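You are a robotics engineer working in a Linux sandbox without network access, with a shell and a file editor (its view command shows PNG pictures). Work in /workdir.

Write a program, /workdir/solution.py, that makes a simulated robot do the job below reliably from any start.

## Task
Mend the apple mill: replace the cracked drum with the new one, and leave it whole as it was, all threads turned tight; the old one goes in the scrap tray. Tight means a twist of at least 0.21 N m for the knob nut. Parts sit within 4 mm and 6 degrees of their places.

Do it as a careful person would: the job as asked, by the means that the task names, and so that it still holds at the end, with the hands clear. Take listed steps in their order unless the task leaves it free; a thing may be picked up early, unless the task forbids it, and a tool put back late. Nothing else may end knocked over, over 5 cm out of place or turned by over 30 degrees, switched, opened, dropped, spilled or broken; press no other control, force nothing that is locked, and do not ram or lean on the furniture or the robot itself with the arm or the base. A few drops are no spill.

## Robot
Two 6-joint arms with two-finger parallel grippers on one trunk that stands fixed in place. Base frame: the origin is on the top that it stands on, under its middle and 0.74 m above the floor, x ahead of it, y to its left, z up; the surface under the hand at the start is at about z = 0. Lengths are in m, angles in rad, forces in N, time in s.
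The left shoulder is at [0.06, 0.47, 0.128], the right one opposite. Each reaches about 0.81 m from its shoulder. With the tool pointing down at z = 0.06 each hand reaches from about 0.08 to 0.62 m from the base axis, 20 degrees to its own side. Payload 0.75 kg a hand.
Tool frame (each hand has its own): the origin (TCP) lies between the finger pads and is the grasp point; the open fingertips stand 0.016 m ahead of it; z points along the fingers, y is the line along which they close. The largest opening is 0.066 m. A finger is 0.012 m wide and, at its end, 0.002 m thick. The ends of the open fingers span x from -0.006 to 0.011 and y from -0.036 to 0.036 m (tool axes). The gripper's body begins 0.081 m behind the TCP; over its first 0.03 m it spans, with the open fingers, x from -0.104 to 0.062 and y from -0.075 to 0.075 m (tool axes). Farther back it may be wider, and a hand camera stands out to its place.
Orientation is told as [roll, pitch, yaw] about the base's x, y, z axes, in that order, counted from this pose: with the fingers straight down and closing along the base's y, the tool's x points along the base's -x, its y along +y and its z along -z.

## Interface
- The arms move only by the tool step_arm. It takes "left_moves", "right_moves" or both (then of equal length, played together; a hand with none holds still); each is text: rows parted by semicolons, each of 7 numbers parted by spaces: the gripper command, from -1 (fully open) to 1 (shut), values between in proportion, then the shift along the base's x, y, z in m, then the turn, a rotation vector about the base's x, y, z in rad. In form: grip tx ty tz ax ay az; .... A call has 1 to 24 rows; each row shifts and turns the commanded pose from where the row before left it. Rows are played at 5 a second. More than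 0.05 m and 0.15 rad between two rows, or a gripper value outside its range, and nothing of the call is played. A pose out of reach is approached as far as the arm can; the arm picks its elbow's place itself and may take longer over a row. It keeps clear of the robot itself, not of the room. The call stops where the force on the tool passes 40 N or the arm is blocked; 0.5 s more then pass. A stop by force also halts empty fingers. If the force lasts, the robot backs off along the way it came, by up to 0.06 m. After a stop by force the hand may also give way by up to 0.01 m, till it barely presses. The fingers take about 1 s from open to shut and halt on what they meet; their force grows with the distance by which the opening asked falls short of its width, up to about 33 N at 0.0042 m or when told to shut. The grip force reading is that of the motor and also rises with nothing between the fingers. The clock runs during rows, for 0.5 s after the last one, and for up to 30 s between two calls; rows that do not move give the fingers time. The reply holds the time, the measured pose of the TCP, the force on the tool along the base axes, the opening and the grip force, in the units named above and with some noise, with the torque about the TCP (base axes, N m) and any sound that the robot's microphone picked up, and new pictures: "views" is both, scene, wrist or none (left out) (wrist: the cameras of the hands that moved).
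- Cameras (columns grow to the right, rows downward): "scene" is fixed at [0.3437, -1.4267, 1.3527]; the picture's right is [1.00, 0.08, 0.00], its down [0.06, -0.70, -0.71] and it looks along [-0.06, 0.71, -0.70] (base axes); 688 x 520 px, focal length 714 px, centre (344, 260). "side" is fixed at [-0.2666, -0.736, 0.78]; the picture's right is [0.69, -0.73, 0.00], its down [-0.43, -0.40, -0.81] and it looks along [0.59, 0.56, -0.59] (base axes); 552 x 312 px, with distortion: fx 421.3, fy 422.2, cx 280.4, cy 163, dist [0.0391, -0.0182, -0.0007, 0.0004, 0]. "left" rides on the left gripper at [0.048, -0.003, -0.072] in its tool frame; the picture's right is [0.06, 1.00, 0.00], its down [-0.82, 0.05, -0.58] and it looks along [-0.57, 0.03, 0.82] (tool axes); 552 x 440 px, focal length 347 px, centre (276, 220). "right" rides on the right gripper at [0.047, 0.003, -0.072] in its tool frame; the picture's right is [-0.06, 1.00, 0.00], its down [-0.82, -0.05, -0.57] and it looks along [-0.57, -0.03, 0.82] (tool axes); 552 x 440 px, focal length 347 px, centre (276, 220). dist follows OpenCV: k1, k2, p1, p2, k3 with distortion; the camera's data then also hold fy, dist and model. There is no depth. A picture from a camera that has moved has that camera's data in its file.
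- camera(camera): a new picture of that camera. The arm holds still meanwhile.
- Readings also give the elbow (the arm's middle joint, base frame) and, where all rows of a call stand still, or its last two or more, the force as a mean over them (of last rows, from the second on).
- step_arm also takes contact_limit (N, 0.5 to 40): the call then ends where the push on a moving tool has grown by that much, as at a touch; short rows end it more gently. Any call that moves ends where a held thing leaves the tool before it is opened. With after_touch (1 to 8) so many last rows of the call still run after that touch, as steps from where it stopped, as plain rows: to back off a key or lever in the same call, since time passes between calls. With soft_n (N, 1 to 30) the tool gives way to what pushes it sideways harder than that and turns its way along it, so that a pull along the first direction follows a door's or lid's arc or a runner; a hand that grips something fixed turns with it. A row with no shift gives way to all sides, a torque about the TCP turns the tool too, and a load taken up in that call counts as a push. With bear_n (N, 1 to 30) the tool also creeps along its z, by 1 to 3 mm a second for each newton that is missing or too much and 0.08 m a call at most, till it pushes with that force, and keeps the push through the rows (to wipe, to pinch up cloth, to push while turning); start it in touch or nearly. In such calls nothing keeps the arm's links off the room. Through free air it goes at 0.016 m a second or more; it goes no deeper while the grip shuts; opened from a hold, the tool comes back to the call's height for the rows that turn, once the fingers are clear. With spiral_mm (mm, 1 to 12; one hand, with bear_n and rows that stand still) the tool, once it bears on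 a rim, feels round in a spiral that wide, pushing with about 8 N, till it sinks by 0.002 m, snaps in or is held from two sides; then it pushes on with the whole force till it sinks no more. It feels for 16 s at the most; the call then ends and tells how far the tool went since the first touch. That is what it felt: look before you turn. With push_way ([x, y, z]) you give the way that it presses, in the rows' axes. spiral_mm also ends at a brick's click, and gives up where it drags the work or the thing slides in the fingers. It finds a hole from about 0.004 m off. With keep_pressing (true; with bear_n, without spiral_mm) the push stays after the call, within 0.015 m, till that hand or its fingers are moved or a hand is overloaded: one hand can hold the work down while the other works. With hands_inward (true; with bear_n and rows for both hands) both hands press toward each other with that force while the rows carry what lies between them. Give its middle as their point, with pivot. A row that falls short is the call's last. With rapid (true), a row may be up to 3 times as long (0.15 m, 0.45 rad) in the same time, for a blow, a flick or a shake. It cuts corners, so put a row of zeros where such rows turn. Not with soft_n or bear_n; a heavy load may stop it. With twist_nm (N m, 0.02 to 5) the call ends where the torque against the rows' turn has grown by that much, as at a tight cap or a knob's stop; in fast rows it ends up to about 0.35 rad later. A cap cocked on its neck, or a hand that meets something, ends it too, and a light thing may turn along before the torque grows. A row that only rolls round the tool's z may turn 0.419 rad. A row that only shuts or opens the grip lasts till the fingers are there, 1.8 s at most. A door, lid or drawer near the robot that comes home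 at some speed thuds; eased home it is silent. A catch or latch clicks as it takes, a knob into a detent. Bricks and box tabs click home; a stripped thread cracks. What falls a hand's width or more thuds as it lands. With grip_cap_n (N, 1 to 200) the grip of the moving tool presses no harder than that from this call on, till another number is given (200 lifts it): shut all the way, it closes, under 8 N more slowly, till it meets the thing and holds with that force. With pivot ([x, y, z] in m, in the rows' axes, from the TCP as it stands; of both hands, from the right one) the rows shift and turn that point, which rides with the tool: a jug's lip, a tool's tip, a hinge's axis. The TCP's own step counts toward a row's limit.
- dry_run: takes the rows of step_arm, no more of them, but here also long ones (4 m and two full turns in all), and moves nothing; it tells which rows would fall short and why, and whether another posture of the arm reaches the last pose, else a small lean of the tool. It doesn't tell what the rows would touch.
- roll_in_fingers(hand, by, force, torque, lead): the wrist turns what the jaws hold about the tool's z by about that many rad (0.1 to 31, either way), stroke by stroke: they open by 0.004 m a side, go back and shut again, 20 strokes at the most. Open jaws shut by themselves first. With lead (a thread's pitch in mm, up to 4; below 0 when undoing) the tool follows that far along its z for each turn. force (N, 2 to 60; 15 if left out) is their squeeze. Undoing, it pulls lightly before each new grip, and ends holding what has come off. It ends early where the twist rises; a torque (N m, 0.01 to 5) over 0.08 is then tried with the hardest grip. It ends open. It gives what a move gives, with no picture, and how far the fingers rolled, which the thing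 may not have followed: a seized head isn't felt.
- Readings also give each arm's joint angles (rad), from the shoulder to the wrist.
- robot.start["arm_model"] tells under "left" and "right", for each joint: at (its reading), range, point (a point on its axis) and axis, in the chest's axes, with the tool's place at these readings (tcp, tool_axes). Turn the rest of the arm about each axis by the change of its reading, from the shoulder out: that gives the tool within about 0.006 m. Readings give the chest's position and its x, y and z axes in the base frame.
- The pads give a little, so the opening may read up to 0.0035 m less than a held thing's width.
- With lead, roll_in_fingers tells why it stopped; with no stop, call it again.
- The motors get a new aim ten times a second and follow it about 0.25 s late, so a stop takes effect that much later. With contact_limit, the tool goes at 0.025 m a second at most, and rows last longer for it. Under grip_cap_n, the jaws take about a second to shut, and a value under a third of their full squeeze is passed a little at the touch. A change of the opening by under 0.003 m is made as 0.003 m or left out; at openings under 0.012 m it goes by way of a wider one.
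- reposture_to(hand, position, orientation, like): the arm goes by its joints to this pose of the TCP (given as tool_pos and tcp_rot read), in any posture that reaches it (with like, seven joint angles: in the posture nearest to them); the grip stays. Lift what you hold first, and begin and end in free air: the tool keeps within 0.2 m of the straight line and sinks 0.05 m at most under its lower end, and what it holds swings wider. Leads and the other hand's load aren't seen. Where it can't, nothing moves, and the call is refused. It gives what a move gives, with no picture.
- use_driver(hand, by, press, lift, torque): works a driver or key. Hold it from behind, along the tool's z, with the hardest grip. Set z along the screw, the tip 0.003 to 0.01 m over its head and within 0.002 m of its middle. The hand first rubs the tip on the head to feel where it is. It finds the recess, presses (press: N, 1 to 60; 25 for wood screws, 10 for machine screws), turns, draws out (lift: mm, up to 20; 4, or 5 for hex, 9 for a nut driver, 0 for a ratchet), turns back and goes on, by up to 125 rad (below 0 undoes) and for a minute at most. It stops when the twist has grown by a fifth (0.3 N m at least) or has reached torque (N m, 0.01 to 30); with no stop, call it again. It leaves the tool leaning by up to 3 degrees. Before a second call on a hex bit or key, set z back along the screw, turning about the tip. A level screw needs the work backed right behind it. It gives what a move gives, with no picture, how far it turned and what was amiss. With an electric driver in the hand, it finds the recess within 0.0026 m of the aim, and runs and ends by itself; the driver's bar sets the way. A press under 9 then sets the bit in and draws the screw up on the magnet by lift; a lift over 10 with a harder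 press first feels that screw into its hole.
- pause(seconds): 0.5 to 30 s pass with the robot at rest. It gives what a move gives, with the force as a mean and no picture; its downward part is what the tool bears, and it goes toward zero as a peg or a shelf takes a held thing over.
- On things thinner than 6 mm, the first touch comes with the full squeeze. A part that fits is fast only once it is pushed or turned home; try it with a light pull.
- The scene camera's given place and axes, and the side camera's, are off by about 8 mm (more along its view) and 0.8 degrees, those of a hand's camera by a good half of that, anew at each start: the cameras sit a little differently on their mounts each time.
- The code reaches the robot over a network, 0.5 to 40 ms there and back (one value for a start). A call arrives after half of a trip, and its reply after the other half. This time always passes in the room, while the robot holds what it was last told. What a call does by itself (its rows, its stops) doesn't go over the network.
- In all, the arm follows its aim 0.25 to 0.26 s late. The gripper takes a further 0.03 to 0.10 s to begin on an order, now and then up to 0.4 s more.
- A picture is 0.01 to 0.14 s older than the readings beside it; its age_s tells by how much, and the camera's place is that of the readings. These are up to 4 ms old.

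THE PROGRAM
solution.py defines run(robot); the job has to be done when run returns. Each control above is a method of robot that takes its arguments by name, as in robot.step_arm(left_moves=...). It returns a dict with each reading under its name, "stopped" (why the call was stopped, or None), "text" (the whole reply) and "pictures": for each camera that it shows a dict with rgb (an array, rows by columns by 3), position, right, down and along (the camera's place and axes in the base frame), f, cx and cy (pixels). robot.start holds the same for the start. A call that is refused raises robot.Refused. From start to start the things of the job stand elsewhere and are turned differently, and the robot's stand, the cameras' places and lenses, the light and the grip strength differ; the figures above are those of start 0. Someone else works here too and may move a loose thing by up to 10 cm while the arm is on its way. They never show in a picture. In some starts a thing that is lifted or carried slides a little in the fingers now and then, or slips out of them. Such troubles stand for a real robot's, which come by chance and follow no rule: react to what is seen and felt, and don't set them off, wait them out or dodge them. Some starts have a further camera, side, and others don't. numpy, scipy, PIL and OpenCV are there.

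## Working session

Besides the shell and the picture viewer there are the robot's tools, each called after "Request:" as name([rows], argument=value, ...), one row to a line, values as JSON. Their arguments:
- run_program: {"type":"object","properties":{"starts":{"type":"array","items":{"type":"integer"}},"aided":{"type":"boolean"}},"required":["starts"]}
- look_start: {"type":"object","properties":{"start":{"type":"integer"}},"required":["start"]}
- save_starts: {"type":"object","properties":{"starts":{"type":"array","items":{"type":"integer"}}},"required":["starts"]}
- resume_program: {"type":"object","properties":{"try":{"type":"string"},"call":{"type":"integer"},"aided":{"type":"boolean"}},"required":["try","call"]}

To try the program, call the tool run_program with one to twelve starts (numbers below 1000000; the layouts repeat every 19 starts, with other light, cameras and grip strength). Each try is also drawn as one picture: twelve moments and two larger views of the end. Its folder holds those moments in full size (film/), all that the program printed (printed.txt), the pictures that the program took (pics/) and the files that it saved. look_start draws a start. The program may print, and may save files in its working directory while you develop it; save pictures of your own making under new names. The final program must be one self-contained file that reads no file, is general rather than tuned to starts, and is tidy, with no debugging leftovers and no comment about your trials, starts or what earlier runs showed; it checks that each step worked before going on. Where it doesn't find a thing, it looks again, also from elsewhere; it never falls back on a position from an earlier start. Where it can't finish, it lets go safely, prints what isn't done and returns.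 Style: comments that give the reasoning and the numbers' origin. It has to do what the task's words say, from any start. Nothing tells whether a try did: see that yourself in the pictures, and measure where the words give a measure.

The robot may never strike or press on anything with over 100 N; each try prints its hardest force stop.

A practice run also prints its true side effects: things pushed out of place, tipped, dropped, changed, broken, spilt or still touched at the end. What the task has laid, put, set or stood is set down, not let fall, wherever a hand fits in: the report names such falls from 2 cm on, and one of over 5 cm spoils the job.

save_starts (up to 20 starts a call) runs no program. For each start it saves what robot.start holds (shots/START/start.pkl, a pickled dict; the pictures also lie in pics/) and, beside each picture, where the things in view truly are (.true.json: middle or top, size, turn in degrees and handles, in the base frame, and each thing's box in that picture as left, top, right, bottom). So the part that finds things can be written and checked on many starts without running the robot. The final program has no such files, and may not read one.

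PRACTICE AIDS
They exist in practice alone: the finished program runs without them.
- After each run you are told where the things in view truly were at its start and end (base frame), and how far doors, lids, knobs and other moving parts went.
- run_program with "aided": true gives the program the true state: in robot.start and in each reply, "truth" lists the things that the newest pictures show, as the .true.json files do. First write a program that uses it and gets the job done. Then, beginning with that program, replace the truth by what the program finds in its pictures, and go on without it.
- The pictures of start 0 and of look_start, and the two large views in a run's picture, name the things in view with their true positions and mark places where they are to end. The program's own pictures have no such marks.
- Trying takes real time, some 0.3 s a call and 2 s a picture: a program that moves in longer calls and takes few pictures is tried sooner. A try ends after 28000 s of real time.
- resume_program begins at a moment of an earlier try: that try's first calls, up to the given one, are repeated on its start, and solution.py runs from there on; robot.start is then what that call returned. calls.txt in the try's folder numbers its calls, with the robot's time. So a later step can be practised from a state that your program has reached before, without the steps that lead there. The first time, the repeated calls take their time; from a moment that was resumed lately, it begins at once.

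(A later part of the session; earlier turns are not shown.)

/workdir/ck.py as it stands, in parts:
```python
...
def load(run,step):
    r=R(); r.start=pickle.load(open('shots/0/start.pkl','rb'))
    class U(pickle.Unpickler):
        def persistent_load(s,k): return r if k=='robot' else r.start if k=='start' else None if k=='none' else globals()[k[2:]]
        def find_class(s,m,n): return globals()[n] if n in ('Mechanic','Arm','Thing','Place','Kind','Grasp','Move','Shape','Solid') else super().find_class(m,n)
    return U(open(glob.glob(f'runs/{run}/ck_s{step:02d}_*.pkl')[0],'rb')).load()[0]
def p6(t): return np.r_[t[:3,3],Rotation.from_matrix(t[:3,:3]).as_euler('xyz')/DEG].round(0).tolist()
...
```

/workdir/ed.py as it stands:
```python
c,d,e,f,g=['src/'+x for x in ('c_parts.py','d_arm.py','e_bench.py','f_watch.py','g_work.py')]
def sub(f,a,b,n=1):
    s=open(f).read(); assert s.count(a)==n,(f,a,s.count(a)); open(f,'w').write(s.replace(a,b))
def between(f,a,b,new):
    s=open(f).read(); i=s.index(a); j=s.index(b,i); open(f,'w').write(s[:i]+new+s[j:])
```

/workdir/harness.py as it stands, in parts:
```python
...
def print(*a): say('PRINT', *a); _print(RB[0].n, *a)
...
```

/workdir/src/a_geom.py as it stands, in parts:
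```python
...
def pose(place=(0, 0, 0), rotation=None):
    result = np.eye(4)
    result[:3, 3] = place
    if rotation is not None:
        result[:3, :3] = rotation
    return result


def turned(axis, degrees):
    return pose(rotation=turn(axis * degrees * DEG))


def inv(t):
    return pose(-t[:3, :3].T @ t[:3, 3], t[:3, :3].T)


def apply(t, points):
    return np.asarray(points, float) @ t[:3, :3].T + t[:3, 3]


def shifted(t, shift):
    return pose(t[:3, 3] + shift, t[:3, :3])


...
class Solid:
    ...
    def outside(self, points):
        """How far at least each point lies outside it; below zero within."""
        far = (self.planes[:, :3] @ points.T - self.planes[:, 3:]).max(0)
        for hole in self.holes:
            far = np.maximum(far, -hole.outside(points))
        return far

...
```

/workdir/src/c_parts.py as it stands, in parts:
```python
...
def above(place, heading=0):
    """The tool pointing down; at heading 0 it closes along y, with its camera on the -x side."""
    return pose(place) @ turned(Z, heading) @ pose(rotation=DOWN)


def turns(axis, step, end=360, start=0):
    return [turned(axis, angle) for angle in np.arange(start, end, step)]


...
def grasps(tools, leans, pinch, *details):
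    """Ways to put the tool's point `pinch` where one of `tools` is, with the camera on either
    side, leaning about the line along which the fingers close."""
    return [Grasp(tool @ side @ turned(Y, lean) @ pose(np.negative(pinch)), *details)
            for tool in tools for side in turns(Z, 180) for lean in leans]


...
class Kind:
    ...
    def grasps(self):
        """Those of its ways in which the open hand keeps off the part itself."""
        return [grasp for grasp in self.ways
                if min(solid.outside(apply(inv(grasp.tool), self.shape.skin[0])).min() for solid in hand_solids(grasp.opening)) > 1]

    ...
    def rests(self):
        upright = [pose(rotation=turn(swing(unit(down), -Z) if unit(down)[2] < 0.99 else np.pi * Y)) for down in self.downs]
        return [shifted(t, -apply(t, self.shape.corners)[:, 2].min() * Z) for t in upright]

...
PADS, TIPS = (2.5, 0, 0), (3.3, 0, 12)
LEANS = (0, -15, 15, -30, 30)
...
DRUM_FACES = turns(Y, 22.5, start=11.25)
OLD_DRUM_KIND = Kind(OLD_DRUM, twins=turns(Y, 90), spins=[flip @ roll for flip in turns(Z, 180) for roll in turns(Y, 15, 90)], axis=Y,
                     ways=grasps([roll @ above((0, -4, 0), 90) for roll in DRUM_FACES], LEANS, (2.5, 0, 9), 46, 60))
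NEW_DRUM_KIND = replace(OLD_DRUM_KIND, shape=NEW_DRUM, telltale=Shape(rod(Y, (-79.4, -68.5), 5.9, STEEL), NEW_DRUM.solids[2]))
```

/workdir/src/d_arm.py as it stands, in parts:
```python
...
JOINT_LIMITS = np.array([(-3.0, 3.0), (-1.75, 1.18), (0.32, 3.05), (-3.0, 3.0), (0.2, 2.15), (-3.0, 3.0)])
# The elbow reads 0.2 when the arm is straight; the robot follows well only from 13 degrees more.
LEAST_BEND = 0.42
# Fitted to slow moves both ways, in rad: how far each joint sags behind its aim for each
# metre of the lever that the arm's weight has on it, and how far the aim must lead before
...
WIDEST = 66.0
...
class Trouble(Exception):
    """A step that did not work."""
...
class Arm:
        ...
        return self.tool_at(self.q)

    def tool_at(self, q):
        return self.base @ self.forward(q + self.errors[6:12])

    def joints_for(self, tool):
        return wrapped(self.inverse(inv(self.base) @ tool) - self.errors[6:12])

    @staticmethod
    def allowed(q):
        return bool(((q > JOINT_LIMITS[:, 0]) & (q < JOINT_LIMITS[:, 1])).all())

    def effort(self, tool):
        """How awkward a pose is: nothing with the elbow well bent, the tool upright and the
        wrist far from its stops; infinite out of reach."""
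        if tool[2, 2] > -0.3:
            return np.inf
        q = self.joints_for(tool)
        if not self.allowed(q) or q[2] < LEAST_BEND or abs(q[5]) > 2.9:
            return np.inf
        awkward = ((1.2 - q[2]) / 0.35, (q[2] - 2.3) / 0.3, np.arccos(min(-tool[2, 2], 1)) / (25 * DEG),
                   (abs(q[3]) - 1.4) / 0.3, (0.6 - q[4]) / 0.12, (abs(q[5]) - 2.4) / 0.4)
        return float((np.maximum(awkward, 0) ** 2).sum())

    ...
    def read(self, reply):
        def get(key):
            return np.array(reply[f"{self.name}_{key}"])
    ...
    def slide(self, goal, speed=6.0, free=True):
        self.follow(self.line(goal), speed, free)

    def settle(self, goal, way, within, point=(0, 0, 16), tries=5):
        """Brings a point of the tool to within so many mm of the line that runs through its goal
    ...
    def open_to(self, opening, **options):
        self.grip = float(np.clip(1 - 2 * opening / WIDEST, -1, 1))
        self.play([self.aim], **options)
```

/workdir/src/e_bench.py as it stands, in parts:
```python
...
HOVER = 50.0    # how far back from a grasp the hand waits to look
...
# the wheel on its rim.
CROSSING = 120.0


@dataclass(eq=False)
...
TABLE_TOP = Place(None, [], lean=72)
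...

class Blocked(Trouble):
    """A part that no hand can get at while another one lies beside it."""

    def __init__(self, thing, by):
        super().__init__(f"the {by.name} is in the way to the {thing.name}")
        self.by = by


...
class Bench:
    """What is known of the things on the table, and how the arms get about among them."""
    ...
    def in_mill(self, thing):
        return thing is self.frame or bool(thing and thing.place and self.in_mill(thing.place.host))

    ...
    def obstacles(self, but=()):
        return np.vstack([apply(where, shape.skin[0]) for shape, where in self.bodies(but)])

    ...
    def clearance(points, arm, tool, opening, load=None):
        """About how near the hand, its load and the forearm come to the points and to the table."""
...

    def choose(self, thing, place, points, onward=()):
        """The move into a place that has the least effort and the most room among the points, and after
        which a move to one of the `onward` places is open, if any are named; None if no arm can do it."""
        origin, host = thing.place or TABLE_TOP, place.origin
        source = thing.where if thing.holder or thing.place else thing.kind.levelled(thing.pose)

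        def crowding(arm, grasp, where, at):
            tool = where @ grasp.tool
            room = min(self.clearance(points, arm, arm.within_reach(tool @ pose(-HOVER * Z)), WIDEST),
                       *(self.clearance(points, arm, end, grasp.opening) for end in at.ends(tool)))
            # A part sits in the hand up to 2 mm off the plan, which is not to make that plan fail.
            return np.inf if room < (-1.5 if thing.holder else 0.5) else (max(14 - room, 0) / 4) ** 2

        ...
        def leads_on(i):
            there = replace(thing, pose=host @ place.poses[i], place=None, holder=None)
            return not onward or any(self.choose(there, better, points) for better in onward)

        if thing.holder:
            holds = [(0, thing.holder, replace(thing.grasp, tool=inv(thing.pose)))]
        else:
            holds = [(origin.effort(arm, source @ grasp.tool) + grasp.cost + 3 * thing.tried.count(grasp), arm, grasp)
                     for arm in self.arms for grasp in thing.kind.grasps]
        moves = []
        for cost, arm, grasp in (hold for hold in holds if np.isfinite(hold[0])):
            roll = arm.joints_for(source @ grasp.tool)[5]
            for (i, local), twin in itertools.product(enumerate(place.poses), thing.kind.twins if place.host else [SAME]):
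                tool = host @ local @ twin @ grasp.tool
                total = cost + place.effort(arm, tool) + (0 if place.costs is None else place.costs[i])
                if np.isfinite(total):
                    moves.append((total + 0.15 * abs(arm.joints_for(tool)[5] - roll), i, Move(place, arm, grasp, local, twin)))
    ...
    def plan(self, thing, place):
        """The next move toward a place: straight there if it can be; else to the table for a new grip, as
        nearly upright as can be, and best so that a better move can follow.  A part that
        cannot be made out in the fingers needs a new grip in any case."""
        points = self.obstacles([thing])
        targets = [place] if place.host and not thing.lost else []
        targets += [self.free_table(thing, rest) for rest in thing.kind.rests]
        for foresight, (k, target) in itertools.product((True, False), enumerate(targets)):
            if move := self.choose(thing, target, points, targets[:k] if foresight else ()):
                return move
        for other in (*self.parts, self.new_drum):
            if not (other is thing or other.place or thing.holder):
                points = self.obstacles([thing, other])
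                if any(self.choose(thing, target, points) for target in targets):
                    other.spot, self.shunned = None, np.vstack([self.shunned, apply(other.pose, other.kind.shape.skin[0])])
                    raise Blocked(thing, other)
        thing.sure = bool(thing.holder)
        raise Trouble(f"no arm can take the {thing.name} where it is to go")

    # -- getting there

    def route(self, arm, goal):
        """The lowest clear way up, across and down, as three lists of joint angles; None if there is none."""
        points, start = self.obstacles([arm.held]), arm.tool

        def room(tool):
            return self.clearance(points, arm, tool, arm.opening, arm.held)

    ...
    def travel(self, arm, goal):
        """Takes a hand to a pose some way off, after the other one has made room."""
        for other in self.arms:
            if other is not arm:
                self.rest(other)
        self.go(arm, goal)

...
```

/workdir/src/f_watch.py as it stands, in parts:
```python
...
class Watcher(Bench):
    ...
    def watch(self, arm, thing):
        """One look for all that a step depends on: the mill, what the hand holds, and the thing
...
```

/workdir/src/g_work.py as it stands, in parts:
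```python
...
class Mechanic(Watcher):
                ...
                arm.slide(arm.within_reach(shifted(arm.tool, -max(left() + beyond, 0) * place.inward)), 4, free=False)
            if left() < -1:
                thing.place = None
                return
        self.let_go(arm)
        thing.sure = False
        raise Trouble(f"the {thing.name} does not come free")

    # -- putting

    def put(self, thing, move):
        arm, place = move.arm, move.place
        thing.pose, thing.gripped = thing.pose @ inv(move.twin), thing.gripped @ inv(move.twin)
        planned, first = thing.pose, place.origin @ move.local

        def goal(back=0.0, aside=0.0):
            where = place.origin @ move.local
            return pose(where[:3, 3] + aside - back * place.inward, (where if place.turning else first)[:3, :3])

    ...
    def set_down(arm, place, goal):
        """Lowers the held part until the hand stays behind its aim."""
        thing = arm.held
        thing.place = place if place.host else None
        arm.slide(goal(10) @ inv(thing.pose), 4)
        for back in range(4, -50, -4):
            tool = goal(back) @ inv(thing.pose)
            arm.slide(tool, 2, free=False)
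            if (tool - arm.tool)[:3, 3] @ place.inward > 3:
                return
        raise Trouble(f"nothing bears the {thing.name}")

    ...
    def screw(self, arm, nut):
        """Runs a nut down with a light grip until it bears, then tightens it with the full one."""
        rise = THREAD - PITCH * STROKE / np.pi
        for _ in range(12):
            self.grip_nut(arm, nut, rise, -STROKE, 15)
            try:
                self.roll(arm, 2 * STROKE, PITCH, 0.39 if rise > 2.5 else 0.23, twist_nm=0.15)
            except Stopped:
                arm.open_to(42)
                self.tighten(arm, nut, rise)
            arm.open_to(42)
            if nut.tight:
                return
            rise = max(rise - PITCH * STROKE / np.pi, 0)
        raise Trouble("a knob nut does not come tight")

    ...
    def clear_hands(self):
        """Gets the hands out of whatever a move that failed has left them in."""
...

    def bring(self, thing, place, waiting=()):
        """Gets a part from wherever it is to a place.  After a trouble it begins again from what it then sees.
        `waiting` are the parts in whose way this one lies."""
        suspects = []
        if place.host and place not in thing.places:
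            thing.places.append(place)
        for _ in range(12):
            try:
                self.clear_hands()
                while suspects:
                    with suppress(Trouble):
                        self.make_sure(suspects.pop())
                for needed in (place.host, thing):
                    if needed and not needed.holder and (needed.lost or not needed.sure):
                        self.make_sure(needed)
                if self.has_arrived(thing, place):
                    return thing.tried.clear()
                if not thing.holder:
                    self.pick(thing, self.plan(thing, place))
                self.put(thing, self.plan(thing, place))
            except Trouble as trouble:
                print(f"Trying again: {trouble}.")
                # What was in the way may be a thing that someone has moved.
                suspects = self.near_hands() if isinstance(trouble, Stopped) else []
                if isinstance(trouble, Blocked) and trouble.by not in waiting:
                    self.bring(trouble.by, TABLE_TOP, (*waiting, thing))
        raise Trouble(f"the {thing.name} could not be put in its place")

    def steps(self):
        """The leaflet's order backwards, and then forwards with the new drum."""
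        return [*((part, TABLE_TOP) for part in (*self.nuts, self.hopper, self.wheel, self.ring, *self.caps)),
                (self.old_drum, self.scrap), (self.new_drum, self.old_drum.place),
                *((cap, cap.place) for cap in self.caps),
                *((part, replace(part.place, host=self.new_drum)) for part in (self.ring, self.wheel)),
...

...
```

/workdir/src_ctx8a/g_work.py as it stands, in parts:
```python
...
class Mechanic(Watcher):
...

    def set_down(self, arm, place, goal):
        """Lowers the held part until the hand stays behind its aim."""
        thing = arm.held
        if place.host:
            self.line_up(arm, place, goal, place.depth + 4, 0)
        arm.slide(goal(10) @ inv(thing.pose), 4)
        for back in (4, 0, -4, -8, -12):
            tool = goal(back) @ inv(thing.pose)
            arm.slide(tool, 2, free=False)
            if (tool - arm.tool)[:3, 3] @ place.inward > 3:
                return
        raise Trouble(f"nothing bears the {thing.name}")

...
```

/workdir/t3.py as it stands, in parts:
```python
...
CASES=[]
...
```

```bash
cd /workdir && grep -h -B1 -A8 "slipped out\|left the tool" runs/03[6-9]_*/log.txt | grep -i "left the tool\|find \|FORCED" | cut -c1-170 | head -60
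```

```text
519    !! step_arm stopped in row 5 (right hand): the held thing left the tool; the commanded pose is now the measured one stopped in row 5 (right hand): the held thing l
532   find CAP [103.5 -385.7 0.7 0.7 0.3 129.0] 0.84 0.74 0.84 0.73 0.44 0.48 0.50 0.49 0.00 0.00 0.00 0.00
358    !! step_arm stopped in row 14 (right hand): the held thing left the tool; the commanded pose is now the measured one stopped in row 14 (right hand): the held thing
374   find CAP [0.3 58.5 121.3 1.3 -6.9 -0.7] 0.39 0.00 0.41 0.00 0.31 0.00 0.26 0.00 0.36 0.00 0.23 0.00 0.53 0.26 0.80 0.72 0.83 0.72 0.83 0.71 0.74 0.70 0.22 0.60 0.14
845    !! step_arm stopped in row 6 (right hand): the held thing left the tool; the commanded pose is now the measured one stopped in row 6 (right hand): the held thing l
858   find NUT [-138.3 -142.6 -1.9 -0.2 0.1 89.1] 0.75 0.68 0.72 0.75 0.78 0.68 0.76 0.68 0.78 0.69 0.76 0.68 0.19 0.14 0.18 0.23 0.27 0.28 0.36 0.32 0.45 0.70 0.72 0.67
534    !! step_arm stopped in row 6 (left hand): the held thing left the tool; the commanded pose is now the measured one stopped in row 6 (left hand): the held thing lef
546   find CAP [36.4 445.4 9.6 -91.8 0.1 82.8] 0.71 0.68 0.78 0.70 0.33 0.31 0.34 0.35 0.36 0.34 0.34 0.33 0.33 0.41 0.38 0.34
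254 FORCED DROP handwheel 15
270   find WHEEL [-9.0 -118.7 45.7 -0.3 -10.5 0.1] 0.71 0.66 0.52 0.56 0.54 0.53 0.57 0.61 0.50 0.51 0.58 0.53 0.20 0.16 0.22 0.23 0.31 0.22 0.40 0.26 0.46 0.12 0.50 0.53
409 FORCED DROP bearing cap 10
424   find CAP [116.9 -218.6 -0.6 0.4 0.5 102.5] 0.59 0.80 0.82 0.61 0.70 0.59 0.71 0.59 0.30 0.42 0.45 0.24 0.43 0.03 0.51 0.32 0.70 0.57 0.79 0.60
624 FORCED DROP knob nut 15
639   find NUT [-172.3 -73.8 -3.1 0.3 0.0 -137.9] 0.75 0.73 0.76 0.73 0.75 0.73 0.77 0.74 0.75 0.75 0.76 0.77 0.21 0.18 0.27 0.28 0.32 0.34 0.50 0.68 0.71 0.75
299   find RING [-0.9 -117.5 10.8 0.8 0.1 179.4] 0.35 0.37 0.25 0.30 0.65 0.60 0.68 0.58 0.33 0.16 0.31 0.22 0.12 0.05 0.07 0.08 0.02 0.01 0.03 0.01 0.01 0.05 0.08 0.13 0
588 FORCED DROP handwheel 10
605   find WHEEL [119.8 -173.4 46.6 -0.2 10.8 88.5] 0.72 0.74 0.60 0.64 0.60 0.66 0.82 0.85 0.56 0.53 0.65 0.66 0.41 0.41 0.61 0.77 0.76 0.85 0.81 0.85
792 FORCED DROP knob nut 25
808   find NUT [-143.3 -153.4 -1.0 -0.1 -0.1 44.7] 0.75 0.80 0.73 0.81 0.75 0.79 0.73 0.81 0.82 0.74 0.79 0.74 0.17 0.20 0.28 0.28 0.35 0.39 0.50 0.64 0.69 0.70
142   find NUT None 0.11 0.11 0.09 0.09 0.08 0.04 0.07 0.06 0.06 0.00 0.11 0.08 0.01 0.09 0.01 0.10 0.01 0.04 0.02 0.04 0.05 0.05 0.03 0.05 0.04 0.09 0.04 0.05 0.07 0.05 
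149   find NUT None 0.30 0.00 0.00 0.26 0.00 0.00 0.35 0.00 0.00 0.22 0.00 0.00 0.30 0.00 0.00 0.30 0.00 0.00 0.01 0.01 0.09 0.01 0.01 0.10 0.01 0.04 0.01 0.02 0.04 0.01 
641 FORCED DROP spacer ring 10
656   find RING [130.5 -129.6 10.4 0.3 0.3 45.6] 0.66 0.56 0.61 0.60 0.19 0.22 0.26 0.21 0.26 0.19 0.31 0.19 0.39 0.30 0.42 0.10 0.45 0.53 0.49 0.52
759 FORCED DROP hopper 15
774   find HOPPER [-221.1 -262.6 3.1 -0.2 0.4 -45.2] 0.81 0.81 0.81 0.82 0.15 0.17 0.14 0.14 0.17 0.24 0.17 0.17 0.35 0.46 0.48 0.81 0.81 0.82 0.80 0.82
231 FORCED DROP hopper 10
254   find HOPPER [-0.7 0.3 117.1 -0.0 -0.0 0.5] 0.17 0.15 0.11 0.11 0.09 0.05 0.17 0.21 0.06 0.10 0.12 0.23 0.40 0.14 0.43 0.10 0.81 0.82 0.82 0.81 0.82 0.82 0.82 0.82 0
432 FORCED DROP cracked drum 10
455   find OLD_DRUM [-0.4 2.7 88.9 -0.1 10.9 -0.2] 0.27 0.11 0.33 0.04 0.33 0.13 0.13 0.29 0.09 0.24 0.32 0.12 0.28 0.16 0.31 0.17 0.37 0.21 0.39 0.37 0.68 0.70 0.70 0.69
701 FORCED DROP handwheel 20
717   find WHEEL [140.1 68.6 22.8 113.1 4.1 -135.9] 0.83 0.79 0.50 0.56 0.36 0.22 0.32 0.28 0.29 0.71 0.21 0.25 0.04 0.00 0.03 0.00 0.03 0.00 0.03 0.00 0.03 0.00
311 FORCED DROP bearing cap 5
326   find CAP [-0.1 58.4 91.9 0.8 -0.6 -0.0] 0.11 0.50 0.13 0.58 0.19 0.47 0.17 0.08 0.09 0.07 0.09 0.38 0.08 0.04 0.08 0.04 0.14 0.07 0.42 0.48 0.49 0.50 0.56 0.55 0.66
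431 FORCED DROP new drum 15
446   find NEW_DRUM [-226.4 88.7 22.0 0.6 8.6 145.2] 0.48 0.45 0.54 0.56 0.19 0.11 0.14 0.16 0.14 0.15 0.12 0.08 0.20 0.22 0.17 0.30 0.19 0.30 0.35 0.26
698 FORCED DROP knob nut 10
713   find NUT [178.4 25.2 -4.5 0.5 -0.3 44.8] 0.62 0.63 0.64 0.65 0.65 0.61 0.65 0.64 0.63 0.65 0.66 0.65 0.19 0.19 0.23 0.22 0.29 0.33 0.35 0.42
189 FORCED DROP knob nut 10
205   find NUT [-36.3 -57.9 133.1 -0.2 0.4 22.3] 0.12 0.00 0.02 0.03 0.11 0.36 0.00 0.12 0.00 0.14 0.00 0.00 0.46 0.09 0.37 0.54 0.55 0.68 0.65 0.69 0.69 0.66 0.56 0.65 0
580 FORCED DROP bearing cap 20
596   find CAP [33.1 377.4 1.3 1.3 -0.5 -79.3] 0.75 0.74 0.85 0.76 0.84 0.78 0.74 0.72 0.19 0.50 0.47 0.45 0.19 0.31 0.20 0.43 0.55 0.58 0.70 0.68 0.82 0.83
667 FORCED DROP spacer ring 20
682   find RING [82.3 -198.7 4.1 -90.4 0.5 179.2] 0.76 0.74 0.74 0.74 0.74 0.73 0.76 0.73 0.74 0.74 0.76 0.72 0.01 0.00 0.05 0.04 0.07 0.09 0.15 0.10 0.16 0.30
288 FORCED DROP handwheel 25
304   find WHEEL [-52.4 -184.4 21.0 113.2 4.1 -52.5] 0.82 0.78 0.42 0.52 0.51 0.49 0.20 0.25 0.49 0.14 0.36 0.30 0.02 0.00 0.00 0.00 0.00 0.00 0.00 0.00 0.00 0.00 0.00 0.
515 FORCED DROP bearing cap 10
530   find CAP [1.3 -59.4 92.6 0.4 -0.9 -179.5] 0.20 0.38 0.07 0.26 0.09 0.36 0.34 0.29 0.03 0.28 0.12 0.30 0.05 0.09 0.06 0.12 0.10 0.06 0.12 0.17 0.39 0.51 0.61 0.50 0.
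636    !! step_arm stopped in row 1 (left hand): the held thing left the tool; the commanded pose is now the measured one stopped in row 1 (left hand): the held thing lef
648   find CAP [-71.2 128.9 -0.6 -0.2 0.4 7.7] 0.76 0.75 0.84 0.82 0.84 0.82 0.75 0.77 0.33 0.39 0.32 0.34 0.71 0.80 0.82 0.82
663    !! step_arm stopped in row 7 (left hand): the held thing left the tool; the commanded pose is now the measured one stopped in row 7 (left hand): the held thing lef
675   find CAP [-67.6 134.0 5.7 -91.5 -0.8 -164.3] 0.89 0.75 0.32 0.42 0.39 0.48 0.81 0.67 0.41 0.46 0.44 0.27 0.06 0.30 0.37 0.14 0.16 0.42 0.45 0.06 0.19 0.47 0.22 0.50
964 FORCED DROP knob nut 10
979   find NUT [127.7 -170.9 -1.7 0.0 -0.1 -134.2] 0.75 0.73 0.73 0.76 0.72 0.75 0.73 0.75 0.71 0.75 0.74 0.74 0.23 0.27 0.36 0.30 0.48 0.55 0.66 0.71
307   find RING [1.1 -112.6 10.3 -0.1 -0.3 0.7] 0.57 0.54 0.43 0.48 0.30 0.27 0.27 0.22 0.25 0.29 0.13 0.23 0.09 0.10 0.11 0.06 0.04 0.07 0.06 0.07 0.03 0.04 0.00 0.12 0.
450 FORCED DROP bearing cap 15
465   find CAP [-139.9 74.2 -0.9 -0.7 -0.8 -89.5] 0.69 0.54 0.57 0.68 0.79 0.63 0.79 0.63 0.32 0.25 0.15 0.28 0.23 0.52 0.44 0.17 0.46 0.52 0.57 0.71 0.65 0.78
597 FORCED DROP handwheel 15
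612   find WHEEL [-282.2 -179.7 19.5 113.1 4.4 -36.3] 0.76 0.73 0.54 0.46 0.62 0.60 0.62 0.60 0.49 0.43 0.25 0.21 0.02 0.11 0.02 0.11 0.02 0.12 0.02 0.12 0.02 0.05
260 FORCED DROP handwheel 15
276   find WHEEL [63.2 -198.0 21.6 113.4 4.5 64.2] 0.81 0.80 0.55 0.54 0.24 0.24 0.52 0.55 0.45 0.63 0.20 0.29 0.01 0.09 0.01 0.09 0.00 0.08 0.00 0.08 0.00 0.08 0.00 0.06
```

```bash
cd /workdir && sed -n 1,236p src/a_geom.py | grep -v '^\s*$' | head -215
```

```text
import itertools
from contextlib import suppress
from dataclasses import dataclass, field, replace
from functools import cache, cached_property
import cv2
import numpy as np
from scipy.optimize import least_squares
from scipy.spatial import cKDTree
from scipy.spatial.transform import Rotation
# ------------------------------------------------------------------ poses
# Lengths are millimetres everywhere but in the calls to the robot.  A pose is a
# 4 x 4 matrix; a small change of pose is a shift and a turn about its own origin,
# both along the base axes.
DEG = np.pi / 180
X, Y, Z = np.eye(3)
SAME = np.eye(4)
def turn(vector):
    return cv2.Rodrigues(np.asarray(vector, float))[0]
def turn_of(matrix):
    return Rotation.from_matrix(matrix).as_rotvec()
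def pose(place=(0, 0, 0), rotation=None):
    result = np.eye(4)
    result[:3, 3] = place
    if rotation is not None:
        result[:3, :3] = rotation
    return result
def turned(axis, degrees):
    return pose(rotation=turn(axis * degrees * DEG))
def inv(t):
    return pose(-t[:3, :3].T @ t[:3, 3], t[:3, :3].T)
def apply(t, points):
    return np.asarray(points, float) @ t[:3, :3].T + t[:3, 3]
def shifted(t, shift):
    return pose(t[:3, 3] + shift, t[:3, :3])
def nudged(t, change):
    return pose(t[:3, 3] + change[:3], turn(change[3:]) @ t[:3, :3])
def pivoted(t, pivot, vector):
    return pose(pivot, turn(vector)) @ shifted(t, -pivot)
def change_to(new, old):
    return np.r_[new[:3, 3] - old[:3, 3], turn_of(new[:3, :3] @ old[:3, :3].T)]
def unit(v):
    return v / np.maximum(np.linalg.norm(v, axis=-1, keepdims=True), 1e-12)
def swing(a, b):
    """The smallest turn that takes one unit vector to another."""
    return unit(np.cross(a, b)) * np.arctan2(np.linalg.norm(np.cross(a, b)), a @ b)
def cross_matrix(v):
    return np.array([[0, -v[2], v[1]], [v[2], 0, -v[0]], [-v[1], v[0], 0]])
def lever(arm):
    """Maps a change of pose to the same change as seen at a point `arm` away."""
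    result = np.eye(6)
    result[:3, 3:] = -cross_matrix(arm)
    return result
def spread(mm, degrees):
    """Covariance of a pose from its deviations along and about the axes."""
    return np.diag(np.r_[np.ones(3) * mm, np.ones(3) * degrees * DEG] ** 2)
def carried(cov, where, about=None):
    """A covariance given in a pose's own axes, as it holds for that pose in the base axes,
    or for a pose `about` that is fast with it."""
    both = np.kron(np.eye(2), where[:3, :3])
    if about is not None:
        both = lever(about[:3, 3] - where[:3, 3]) @ both
    return both @ cov @ both.T
def apart(a, b):
    """The distance (mm) and the angle (degrees) between two poses."""
    change = change_to(a, b)
    return np.linalg.norm(change[:3]), np.linalg.norm(change[3:]) / DEG
def wrapped(angle, period=2 * np.pi):
    return (angle + period / 2) % period - period / 2
def yaw_of(t):
    return np.arctan2(t[1, 0] - t[0, 1], t[0, 0] + t[1, 1])
def flattened(t):
    """The nearest pose that stands level on the table."""
    return pose(t[:3, 3] * (1, 1, 0), turn(Z * yaw_of(t)))
# ------------------------------------------------------------------ shapes
class Solid:
    """A convex body between two like polygons, less any convex holes."""
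    def __init__(self, first, second, stuff=None, holes=()):
        self.stuff, self.holes = stuff, holes
        first, second = np.array(first, float), np.array(second, float)
        self.corners = np.vstack([first, second])
        n = len(first)
        i, j = np.arange(n), (np.arange(n) + 1) % n
        sides = np.cross(second[j] - first, second - first[j])
        ends = [np.cross(p - p.mean(0), p[j] - p.mean(0)).sum(0) for p in (first, second)]
        normals = unit(np.vstack([sides, *ends]))
        on_face = np.vstack([(first + first[j] + second + second[j]) / 4, first.mean(0), second.mean(0)])
        normals *= np.sign(((on_face - self.corners.mean(0)) * normals).sum(1))[:, None]
        self.planes = np.c_[normals, (normals * on_face).sum(1)]
        self.edges = np.stack([np.vstack([first, second, first[j]]), np.vstack([first[j], second[j], second[j]])], 1)
        self.edge_faces = np.c_[np.r_[i, i, i], np.r_[np.full(n, n), np.full(n, n + 1), j]]
    def moved(self, where):
        return Solid(*np.split(apply(where, self.corners), 2), self.stuff, [hole.moved(where) for hole in self.holes])
    def outside(self, points):
        """How far at least each point lies outside it; below zero within."""
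        far = (self.planes[:, :3] @ points.T - self.planes[:, 3:]).max(0)
        for hole in self.holes:
            far = np.maximum(far, -hole.outside(points))
        return far
    def surface(self, gap, scale=0.998):
        """Points just under its faces and those of its holes, at most `gap` apart."""
        def between(a, b):
            return np.linspace(a, b, 2 + int(np.linalg.norm(b - a, axis=1).max() / gap)).reshape(-1, 3)
        ends = self.corners.reshape(2, -1, 3)
        rims = between(self.corners, np.roll(ends, 1, 1).reshape(-1, 3)).reshape(-1, *ends.shape)
        first, second = rims[:, 0].reshape(-1, 3), rims[:, 1].reshape(-1, 3)
        points = np.vstack([between(first, second)] + [between(rim, 0 * rim + rim.mean(0)) for rim in (first, second)])
        points = self.corners.mean(0) + scale * (points - self.corners.mean(0))
        if not self.holes:
            return points
        points = np.vstack([points] + [hole.surface(gap, 1.002) for hole in self.holes])
        return points[self.outside(points) < 0.01]
def slab(x, y, z):
    return [(x[0], y[0], z), (x[1], y[0], z), (x[1], y[1], z), (x[0], y[1], z)]
def both_ways(span):
    return span if isinstance(span, tuple) else (-span, span)
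def box(x, y, z, stuff=None, holes=()):
    """Each span is (from, to), or one number for as much either way."""
    x, y, z = map(both_ways, (x, y, z))
    return Solid(slab(x, y, z[0]), slab(x, y, z[1]), stuff, holes)
def rod(axis, span, radius, stuff=None, holes=(), at=(0, 0, 0), facets=24):
    """A cylinder along a coordinate axis; with two radii, a cone."""
    angle = (np.arange(facets) + 0.5) * 2 * np.pi / facets
    circle = np.outer(np.cos(angle), np.roll(axis, 1)) + np.outer(np.sin(angle), np.roll(axis, 2))
    ends = [circle * r + axis * s + at for r, s in zip(np.ones(2) * radius, both_ways(span))]
    return Solid(*ends, stuff, holes)
class Shape:
    """A rigid part: its solids, packed for casting rays and listing edges."""
    def __init__(self, *solids, creases=True):
        self.solids, self.creases = solids, creases
        holes = [(k, hole) for k, solid in enumerate(solids) for hole in solid.holes]
        every = list(solids) + [hole for _, hole in holes]
        sizes = [len(s.planes) for s in every]
        self.starts = np.cumsum([0] + sizes[:-1])
        self.planes = np.vstack([s.planes for s in every])
        self.hole_in = [(k, len(solids) + i) for i, (k, _) in enumerate(holes)]
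        self.stuff = np.array([s.stuff for s in solids])
        self.edges = np.vstack([s.edges for s in every])
        self.edge_faces = np.vstack([s.edge_faces + start for s, start in zip(every, self.starts)])
        self.of_hole = np.concatenate([np.full(len(s.edges), k >= len(solids)) for k, s in enumerate(every)])
        normals = self.planes[self.edge_faces, :3]
        self.sharp = (normals[:, 0] * normals[:, 1]).sum(1) < np.cos(32 * DEG)
        self.corners = np.vstack([s.corners for s in solids])
        self.middle = (self.corners.min(0) + self.corners.max(0)) / 2
        self.radius = np.linalg.norm(self.corners - self.middle, axis=1).max()
    @cached_property
    def skin(self):
        """Points all over its surface, and the stuff at each."""
        gap = np.clip(self.radius / 22, 2, 12)
        faces = [solid.surface(gap) for solid in self.solids]
        points, stuff = np.vstack(faces), np.repeat(self.stuff, [len(face) for face in faces])
        kept = np.unique(np.round(points / gap * 1.4), axis=0, return_index=True)[1]
        return points[kept], stuff[kept]
    def cast(self, origin, rays):
        """How far along each ray the part is met (inf if not), and its stuff there."""
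        depth, stuff = np.full(len(rays), np.inf), np.zeros(len(rays), int)
        near = np.linalg.norm(np.cross(unit(rays), self.middle - origin), axis=1) < self.radius
        if not near.any():
            return depth, stuff
        slope = (self.planes[:, :3] @ rays[near].T).astype(np.float32)
        slope[slope == 0] = 1e-9
        t = (self.planes[:, 3] - self.planes[:, :3] @ origin).astype(np.float32)[:, None] / slope
        ends = np.r_[self.starts[1:], len(t)]
        enter, leave = np.where(slope < 0, t, -np.inf), np.where(slope > 0, t, np.inf)
        enter = np.array([enter[a:b].max(0) for a, b in zip(self.starts, ends)])
        leave = np.array([leave[a:b].min(0) for a, b in zip(self.starts, ends)])
        for k, h in self.hole_in * 2:
            inside = (enter[h] < enter[k] + 0.02) & (leave[h] > enter[k]) & (leave[h] > enter[h])
            enter[k] = np.where(inside, leave[h], enter[k])
        n = len(self.solids)
        met = np.where((enter[:n] < leave[:n] - 0.02) & (enter[:n] > 0), enter[:n], np.inf)
        depth[near], stuff[near] = met.min(0), self.stuff[met.argmin(0)]
        return depth, stuff
```

```bash
cd /workdir && cp -r src src_ctx10 && cat > p1.py <<'EOF'
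exec(open('ed.py').read())
sub(d,"q[2] < LEAST_BEND or abs(q[5]) > 2.9:","not LEAST_BEND < q[2] < MOST_BEND or abs(q[5]) > 2.9:")
sub(c,"""# The elbow reads 0.2 when the arm is straight; the robot follows well only from 13 degrees more.
LEAST_BEND = 0.42""","""# The elbow reads 0.2 when the arm is straight; the robot follows well only from 13 degrees more.
# Folded farther than the other limit, the arm brings the hand against its own foot.
LEAST_BEND, MOST_BEND = 0.42, 2.6""")
sub(e,'''class Blocked(Trouble):
    """A part that no hand can get at while another one lies beside it."""

    def __init__(self, thing, by):
        super().__init__(f"the {by.name} is in the way to the {thing.name}")
        self.by = by
''','''class Blocked(Trouble):
    """A part that no hand can get at, and the other one that is in the way, if one is."""

    def __init__(self, thing, by=None):
        super().__init__(f"the {by.name} is in the way to the {thing.name}" if by else f"no hand gets at the {thing.name}")
        self.by = by
''')
sub(e,'''    def choose(self, thing, place, points, onward=()):
        """The move into a place that has the least effort and the most room among the points, and after
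        which a move to one of the `onward` places is open, if any are named; None if no arm can do it."""''',
'''    def choose(self, thing, place, points, onward=(), gap=0.5):
        """The move into a place that has the least effort and the most room among the points, `gap` at least, and
        after which a move to one of the `onward` places is open, if any are named; None if no arm can do it."""''')
sub(e,"room < (-1.5 if thing.holder else 0.5) else","room < (gap - 2 if thing.holder else gap) else")
sub(e,'''                     for arm in self.arms for grasp in thing.kind.grasps]''','''                     for arm in self.arms for grasp in thing.kind.grasps if thing.tried.count(grasp) < 2]''')
sub(e,"holder=None)\n            return not onward","holder=None, tried=[])\n            return not onward")
between(e,"        thing.sure = bool(thing.holder)\n","    # -- getting there",'''        # Last, the soft arm may brush a neighbour, with a few newtons.
        for target in targets:
            if move := self.choose(thing, target, self.obstacles([thing]), gap=-2.5):
                return move
        if thing.holder or thing.tried:
            thing.sure, thing.tried = bool(thing.holder), []
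            raise Trouble(f"no arm can take the {thing.name} where it is to go")
        raise Blocked(thing)

    def raking(self, thing):
        """The arm, the pose of its shut fingers and the way with which a part is best dragged out of a narrow
        place.  The fingertips go behind it, or else press on its top."""
        points, skin = self.obstacles([thing]), apply(thing.pose, thing.kind.shape.skin[0])
        chart, both, options = cKDTree(points[:, :2]), np.vstack([points, skin]), []
        ways = sorted((heading[:3, 0] for heading in turns(Z, 30)),
                      key=lambda way: -sum(chart.query((skin + share * RAKE * way)[:, :2])[0].min() for share in (0.3, 0.6, 1)))
        for rank, way in enumerate(ways[:4]):
            beside = abs(np.cross(skin - skin.mean(0), way)[:, 2])
            back, *tops = (skin[(skin @ toward - 0.3 * beside).argmax()] for toward in (Z / 4 - way, Z - way / 20, Z + way / 20))
            for tip, press in ((back - 6 * way - 6 * Z, 0), *((top - 3 * Z, 8) for top in tops)):
                for arm, heading, lean in itertools.product(self.arms, range(0, 360, 45), range(-50, 51, 25)):
                    tool = above(tip, heading) @ turned(Y, lean) @ pose((-3.6, 0, -15.8))
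                    end, hover = shifted(tool, RAKE * way), tool @ pose(-HOVER * Z)
                    if np.isfinite(cost := max(map(arm.effort, (tool, end, hover)))):
                        room = min(self.clearance(both, arm, shifted(tool, press * Z), 0), self.clearance(points, arm, end, 0),
                                   self.clearance(both, arm, hover, WIDEST))
                        if room > 0:
                            options.append((cost + rank + press + max(4 - room, 0), arm, tool, way))
        if not options:
            raise Trouble(f"no fingertip gets at the {thing.name}")
        return min(options, key=lambda option: option[0])[1:]

''')
sub(e,"CROSSING = 120.0\n","CROSSING = 120.0\nRAKE = 60.0     # how far a part is dragged to get it out of a narrow place\n")
sub(g,'''    # -- putting

''','''    def rake(self, thing):
        arm, tool, way = self.raking(thing)
        self.travel(arm, tool @ pose(-HOVER * Z))
        planned = thing.pose
        self.watch(arm, thing)
        tool, thing.lost = shifted(tool, (thing.pose - planned)[:3, 3]), True
        arm.open_to(0)
        arm.slide(shifted(tool, 8 * Z), 6)
        for goal in (tool, shifted(tool, RAKE * way)):
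            arm.slide(goal, 3, free=False)

    # -- putting

''')
sub(g,'''                if isinstance(trouble, Blocked) and trouble.by not in waiting:
                    self.bring(trouble.by, TABLE_TOP, (*waiting, thing))
''','''                if isinstance(trouble, Blocked):
                    with suppress(Trouble):
                        self.unblock(thing, trouble.by, waiting)
''')
sub(g,'''    def bring(self, thing, place, waiting=()):''','''    def unblock(self, thing, by, waiting):
        """Takes away the part that is in the way, or else drags the blocked one into the open."""
        thing.sure = False
        if by and by not in waiting:
            self.bring(by, TABLE_TOP, (*waiting, thing))
        elif not self.in_mill(thing):
            self.rake(thing)

    def bring(self, thing, place, waiting=()):''')
sub(g,"        for _ in range(12):\n            try:\n                self.clear_hands()","        for _ in range(20):\n            try:\n                self.clear_hands()")
sub(g,'''        arm.slide(goal(10) @ inv(thing.pose), 4)
        for back in range(4, -50, -4):''','''        arm.slide(goal(10) @ inv(thing.pose), 4)
        if thing is self.wheel:
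            # It stands on a narrow rim and tips from 5 degrees on.
            self.watch(arm, place.host)
            arm.settle(goal(10) @ inv(thing.pose), place.inward, 2)
        for back in range(4, -50, -4):''')
sub(g,'''    @staticmethod
    def set_down(arm, place, goal):''','''    def set_down(self, arm, place, goal):''')
sub(c,'''ways=grasps([roll @ above((0, -4, 0), 90) for roll in DRUM_FACES], LEANS, (2.5, 0, 9), 46, 60))''','''ways=grasps([roll @ above((0, -4, 0), 90) for roll in DRUM_FACES], LEANS, (2.5, 0, 9), 46, 60)
                     + grasps([roll @ above((0, y, 0), 90) for roll in DRUM_FACES for y in (-34, 26)], LEANS, TIPS, 46, 56, 10))''')
EOF
python3 p1.py && cat > t4.py <<'EOF'
"""Monte Carlo: parts dropped near the mill; how often is there a plan / relaxed plan / rake?"""
exec(open('ck.py').read())
import warnings; warnings.simplefilter('ignore')
from collections import Counter
name,n,seed=sys.argv[1],int(sys.argv[2]),int(sys.argv[3]); rng=np.random.default_rng(seed); res=Counter()
GAP=[0]; _ch=Bench.choose
def ch(s,*a,**k): GAP[0]=k.get('gap',GAP[0]); return _ch(s,*a,**k)
Bench.choose=ch
for i in range(n):
    run='039_start%d'%rng.choice([30,31,32,34,36,37])
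    step,at,sd={'ring':(4,(0,-112),25),'wheel':(3,(0,-140),45),'cap':(5,(0,100),40),'cap2':(6,(0,-100),40),'nut':(0,(60,90),50),'nut2':(1,(-60,-90),50)}[name]
    b=load(run,step); t=b.steps()[step][0]; t.place=None
    for k in ('OLD_DRUM','RING','WHEEL','CAP','NUT'): pass
    tree=cKDTree(b.obstacles([t]))
    while True:
        k=rng.integers(len(t.kind.rests)); w=pose(np.r_[at+rng.normal(size=2)*sd,0])@turned(Z,rng.uniform(0,360))@t.kind.rests[k]
        sk=apply(w,t.kind.shape.skin[0])
        if tree.query(sk)[0].min()>3 and (abs(sk[:,:2]).max(1)>76).all() and not any((s.outside(apply(inv(o.pose),sk))<0).any() for o in b.loose if o.pose is not None for s in o.kind.shape.solids): break
    t.pose=w; GAP[0]=0; t0=time.time()
    try: b.plan(t,TABLE_TOP); r='relaxed' if GAP[0] else 'ok'
    except Blocked as e:
        r='blocked by '+e.by.name if e.by else 'rake'
        if not e.by:
            try: a,tool,way=b.raking(t); print('   rake',a.name,(tool[:3,3]-w[:3,3]).round(),tool[:3,2].round(1),way.round(1))
            except Trouble: r='NONE'
    res[r]+=1
    if r!='ok': print(run,r,'rest',k,p6(w),'%.0fs'%(time.time()-t0))
print(name,dict(res))
EOF
(timeout 560 python3 t4.py ring 25 1 > o1.txt 2>&1 &) ; timeout 560 python3 t4.py cap 25 1 > o2.txt 2>&1; sleep 5; head -40 o1.txt o2.txt
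```

```text
==> o1.txt <==
python3.13: can't open file '/workdir/t4.py': [Errno 2] No such file or directory

==> o2.txt <==
python3.13: can't open file '/workdir/t4.py': [Errno 2] No such file or directoryTraceback (most recent call last):
  File "/workdir/p1.py", line 3, in <module>
    sub(c,"""# The elbow reads 0.2 when the arm is straight; the robot follows well only from 13 degrees more.
    ~~~^^^^^^^^^^^^^^^^^^^^^^^^^^^^^^^^^^^^^^^^^^^^^^^^^^^^^^^^^^^^^^^^^^^^^^^^^^^^^^^^^^^^^^^^^^^^^^^^^^^^^^^
    LEAST_BEND = 0.42""","""# The elbow reads 0.2 when the arm is straight; the robot follows well only from 13 degrees more.
    ^^^^^^^^^^^^^^^^^^^^^^^^^^^^^^^^^^^^^^^^^^^^^^^^^^^^^^^^^^^^^^^^^^^^^^^^^^^^^^^^^^^^^^^^^^^^^^^^^^^^^^^^^^^^^^^^^^^^^^^^^
    # Folded farther than the other limit, the arm brings the hand against its own foot.
    ^^^^^^^^^^^^^^^^^^^^^^^^^^^^^^^^^^^^^^^^^^^^^^^^^^^^^^^^^^^^^^^^^^^^^^^^^^^^^^^^^^^^
    LEAST_BEND, MOST_BEND = 0.42, 2.6""")
    ^^^^^^^^^^^^^^^^^^^^^^^^^^^^^^^^^^^^^
  File "<string>", line 3, in sub
AssertionError: ('src/c_parts.py', '# The elbow reads 0.2 when the arm is straight; the robot follows well only from 13 degrees more.\nLEAST_BEND = 0.42', 0)
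```

```bash
cd /workdir && cp src_ctx10/*.py src/ && sed -i 's/^sub(c,"""# The elbow/sub(d,"""# The elbow/' p1.py && python3 p1.py; cat > t4.py <<'EOF'
"""Monte Carlo: parts dropped near the mill; how often is there a plan / relaxed plan / rake?"""
exec(open('ck.py').read())
import warnings; warnings.simplefilter('ignore')
from collections import Counter
name,n,seed=sys.argv[1],int(sys.argv[2]),int(sys.argv[3]); rng=np.random.default_rng(seed); res=Counter()
GAP=[0]; _ch=Bench.choose
def ch(s,*a,**k): GAP[0]=k.get('gap',GAP[0]); return _ch(s,*a,**k)
Bench.choose=ch
for i in range(n):
    run='039_start%d'%rng.choice([30,31,32,34,36,37])
    step,at,sd={'ring':(4,(0,-112),25),'wheel':(3,(0,-140),45),'cap':(5,(0,100),40),'cap2':(6,(0,-100),40),'nut':(0,(60,90),50),'nut2':(1,(-60,-90),50)}[name]
    b=load(run,step); t=b.steps()[step][0]; t.place=None
    tree=cKDTree(b.obstacles([t]))
    while True:
        k=rng.integers(len(t.kind.rests)); w=pose(np.r_[at+rng.normal(size=2)*sd,0])@turned(Z,rng.uniform(0,360))@t.kind.rests[k]
        sk=apply(w,t.kind.shape.skin[0])
        if tree.query(sk)[0].min()>3 and (abs(sk[:,:2]).max(1)>76).all() and not any((s.outside(apply(inv(o.pose),sk))<0).any() for o in b.loose if o.pose is not None for s in o.kind.shape.solids): break
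    t.pose=w; GAP[0]=0; t0=time.time()
    try: b.plan(t,TABLE_TOP); r='relaxed' if GAP[0] else 'ok'
    except Blocked as e:
        r='blocked by '+e.by.name if e.by else 'rake'
        if not e.by:
            try: a,tool,way=b.raking(t); print('   rake',a.name,(tool[:3,3]-w[:3,3]).round(),tool[:3,2].round(1),way.round(1))
            except Trouble: r='NONE'
    res[r]+=1
    if r!='ok': print(run,r,'rest',k,p6(w),'%.0fs'%(time.time()-t0))
print(name,dict(res))
EOF
(timeout 560 python3 t4.py ring 25 1 > o1.txt 2>&1 &) ; timeout 560 python3 t4.py cap 25 1 > o2.txt 2>&1; sleep 5; head -40 o1.txt o2.txt
```

```text
==> o1.txt <==
Traceback (most recent call last):
  File "/workdir/t4.py", line 12, in <module>
    b=load(run,step); t=b.steps()[step][0]; t.place=None
                        ~~~~~~~^^
  File "/workdir/src/g_work.py", line 339, in steps
    return [*((part, TABLE_TOP) for part in (*self.nuts, self.hopper, self.wheel, self.ring, *self.caps)),
           ^^^^^^^^^^^^^^^^^^^^^^^^^^^^^^^^^^^^^^^^^^^^^^^^^^^^^^^^^^^^^^^^^^^^^^^^^^^^^^^^^^^^^^^^^^^^^^^
  File "/workdir/src/g_work.py", line 342, in <genexpr>
    *((part, replace(part.place, host=self.new_drum)) for part in (self.ring, self.wheel)),
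             ~~~~~~~^^^^^^^^^^^^^^^^^^^^^^^^^^^^^^^^
TypeError: replace() should be called on dataclass instances

==> o2.txt <==
Traceback (most recent call last):
  File "/workdir/t4.py", line 12, in <module>
    b=load(run,step); t=b.steps()[step][0]; t.place=None
                        ~~~~~~~^^
  File "/workdir/src/g_work.py", line 339, in steps
    return [*((part, TABLE_TOP) for part in (*self.nuts, self.hopper, self.wheel, self.ring, *self.caps)),
           ^^^^^^^^^^^^^^^^^^^^^^^^^^^^^^^^^^^^^^^^^^^^^^^^^^^^^^^^^^^^^^^^^^^^^^^^^^^^^^^^^^^^^^^^^^^^^^^
  File "/workdir/src/g_work.py", line 342, in <genexpr>
    *((part, replace(part.place, host=self.new_drum)) for part in (self.ring, self.wheel)),
             ~~~~~~~^^^^^^^^^^^^^^^^^^^^^^^^^^^^^^^^
TypeError: replace() should be called on dataclass instances
```

```bash
cd /workdir && sed -i 's/t=b.steps()\[step\]\[0\]/t=[*b.nuts,b.hopper,b.wheel,b.ring,*b.caps][step]/' t4.py; timeout 560 python3 t4.py ring 25 1 > o1.txt 2>&1 & cd /workdir; timeout 560 python3 t4.py cap 25 1 > o2.txt 2>&1; wait; head -40 o1.txt o2.txt
```

```text
==> o1.txt <==
039_start37 blocked by handwheel rest 0 [15.0, -90.0, 12.0, 0.0, 0.0, -77.0] 7s
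039_start34 blocked by handwheel rest 1 [22.0, -95.0, 6.0, -90.0, 0.0, 59.0] 12s
   rake right [ -5. -20.  16.] [ 0.   0.4 -0.9] [-0.5 -0.9  0. ]
039_start30 rake rest 1 [-16.0, -90.0, 6.0, -90.0, 0.0, -132.0] 43s
ring {'ok': 22, 'blocked by handwheel': 2, 'rake': 1}

==> o2.txt <==
039_start30 blocked by new drum rest 4 [-38.0, 96.0, 28.0, 180.0, 0.0, 4.0] 17s
cap {'ok': 24, 'blocked by new drum': 1}
```

```bash
cd /workdir
cat > t5.py <<'EOF'
exec(open('t3.py').read())
for b,t in CASES:
    t.tried=[]
    try: m=b.plan(t,TABLE_TOP); print(t.name,'plan',m.arm.name,p6(t.pose@m.grasp.tool),m.grasp.cost)
    except Trouble as e: print(t.name,e)
    try: a,tool,way=b.raking(t); print('   rake',a.name,(tool[:3,3]-t.pose[:3,3]).round(),tool[:3,2].round(1),way.round(1))
    except Trouble as e: print(e)
EOF
python3 t5.py; ls runs/039_start33/ck_s0[45]* runs/039_start35/ck_s0[56]* runs/039_start39/ck_s0[89]* runs/039_start38/ck_s1[23]*
```

```text
spacer ring plan right [4.0, -103.0, 20.0, 166.0, 29.0, -115.0] 0.0
   rake right [ 1. -6. 25.] [-0.3  0.3 -0.9] [-0.5 -0.9  0. ]
bearing cap no hand gets at the bearing cap
   rake left [56. 18. 14.] [-0.  -0.4 -0.9] [-0.9 -0.5  0. ]
new drum no hand gets at the new drum
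   rake left [  7. -27.  25.] [ 0.  0. -1.] [-0.5  0.9  0. ]
handwheel plan right [29.0, -390.0, 44.0, 167.0, -20.0, -131.0] 0.0
   rake right [ 48. -27.  12.] [ 0.  0. -1.] [-0.9  0.5  0. ]
runs/039_start33/ck_s04_279.pkl
runs/039_start33/ck_s05_338.pkl
runs/039_start35/ck_s05_343.pkl
runs/039_start35/ck_s06_407.pkl
runs/039_start38/ck_s12_633.pkl
runs/039_start38/ck_s13_844.pkl
runs/039_start39/ck_s08_403.pkl
runs/039_start39/ck_s09_462.pkl
```

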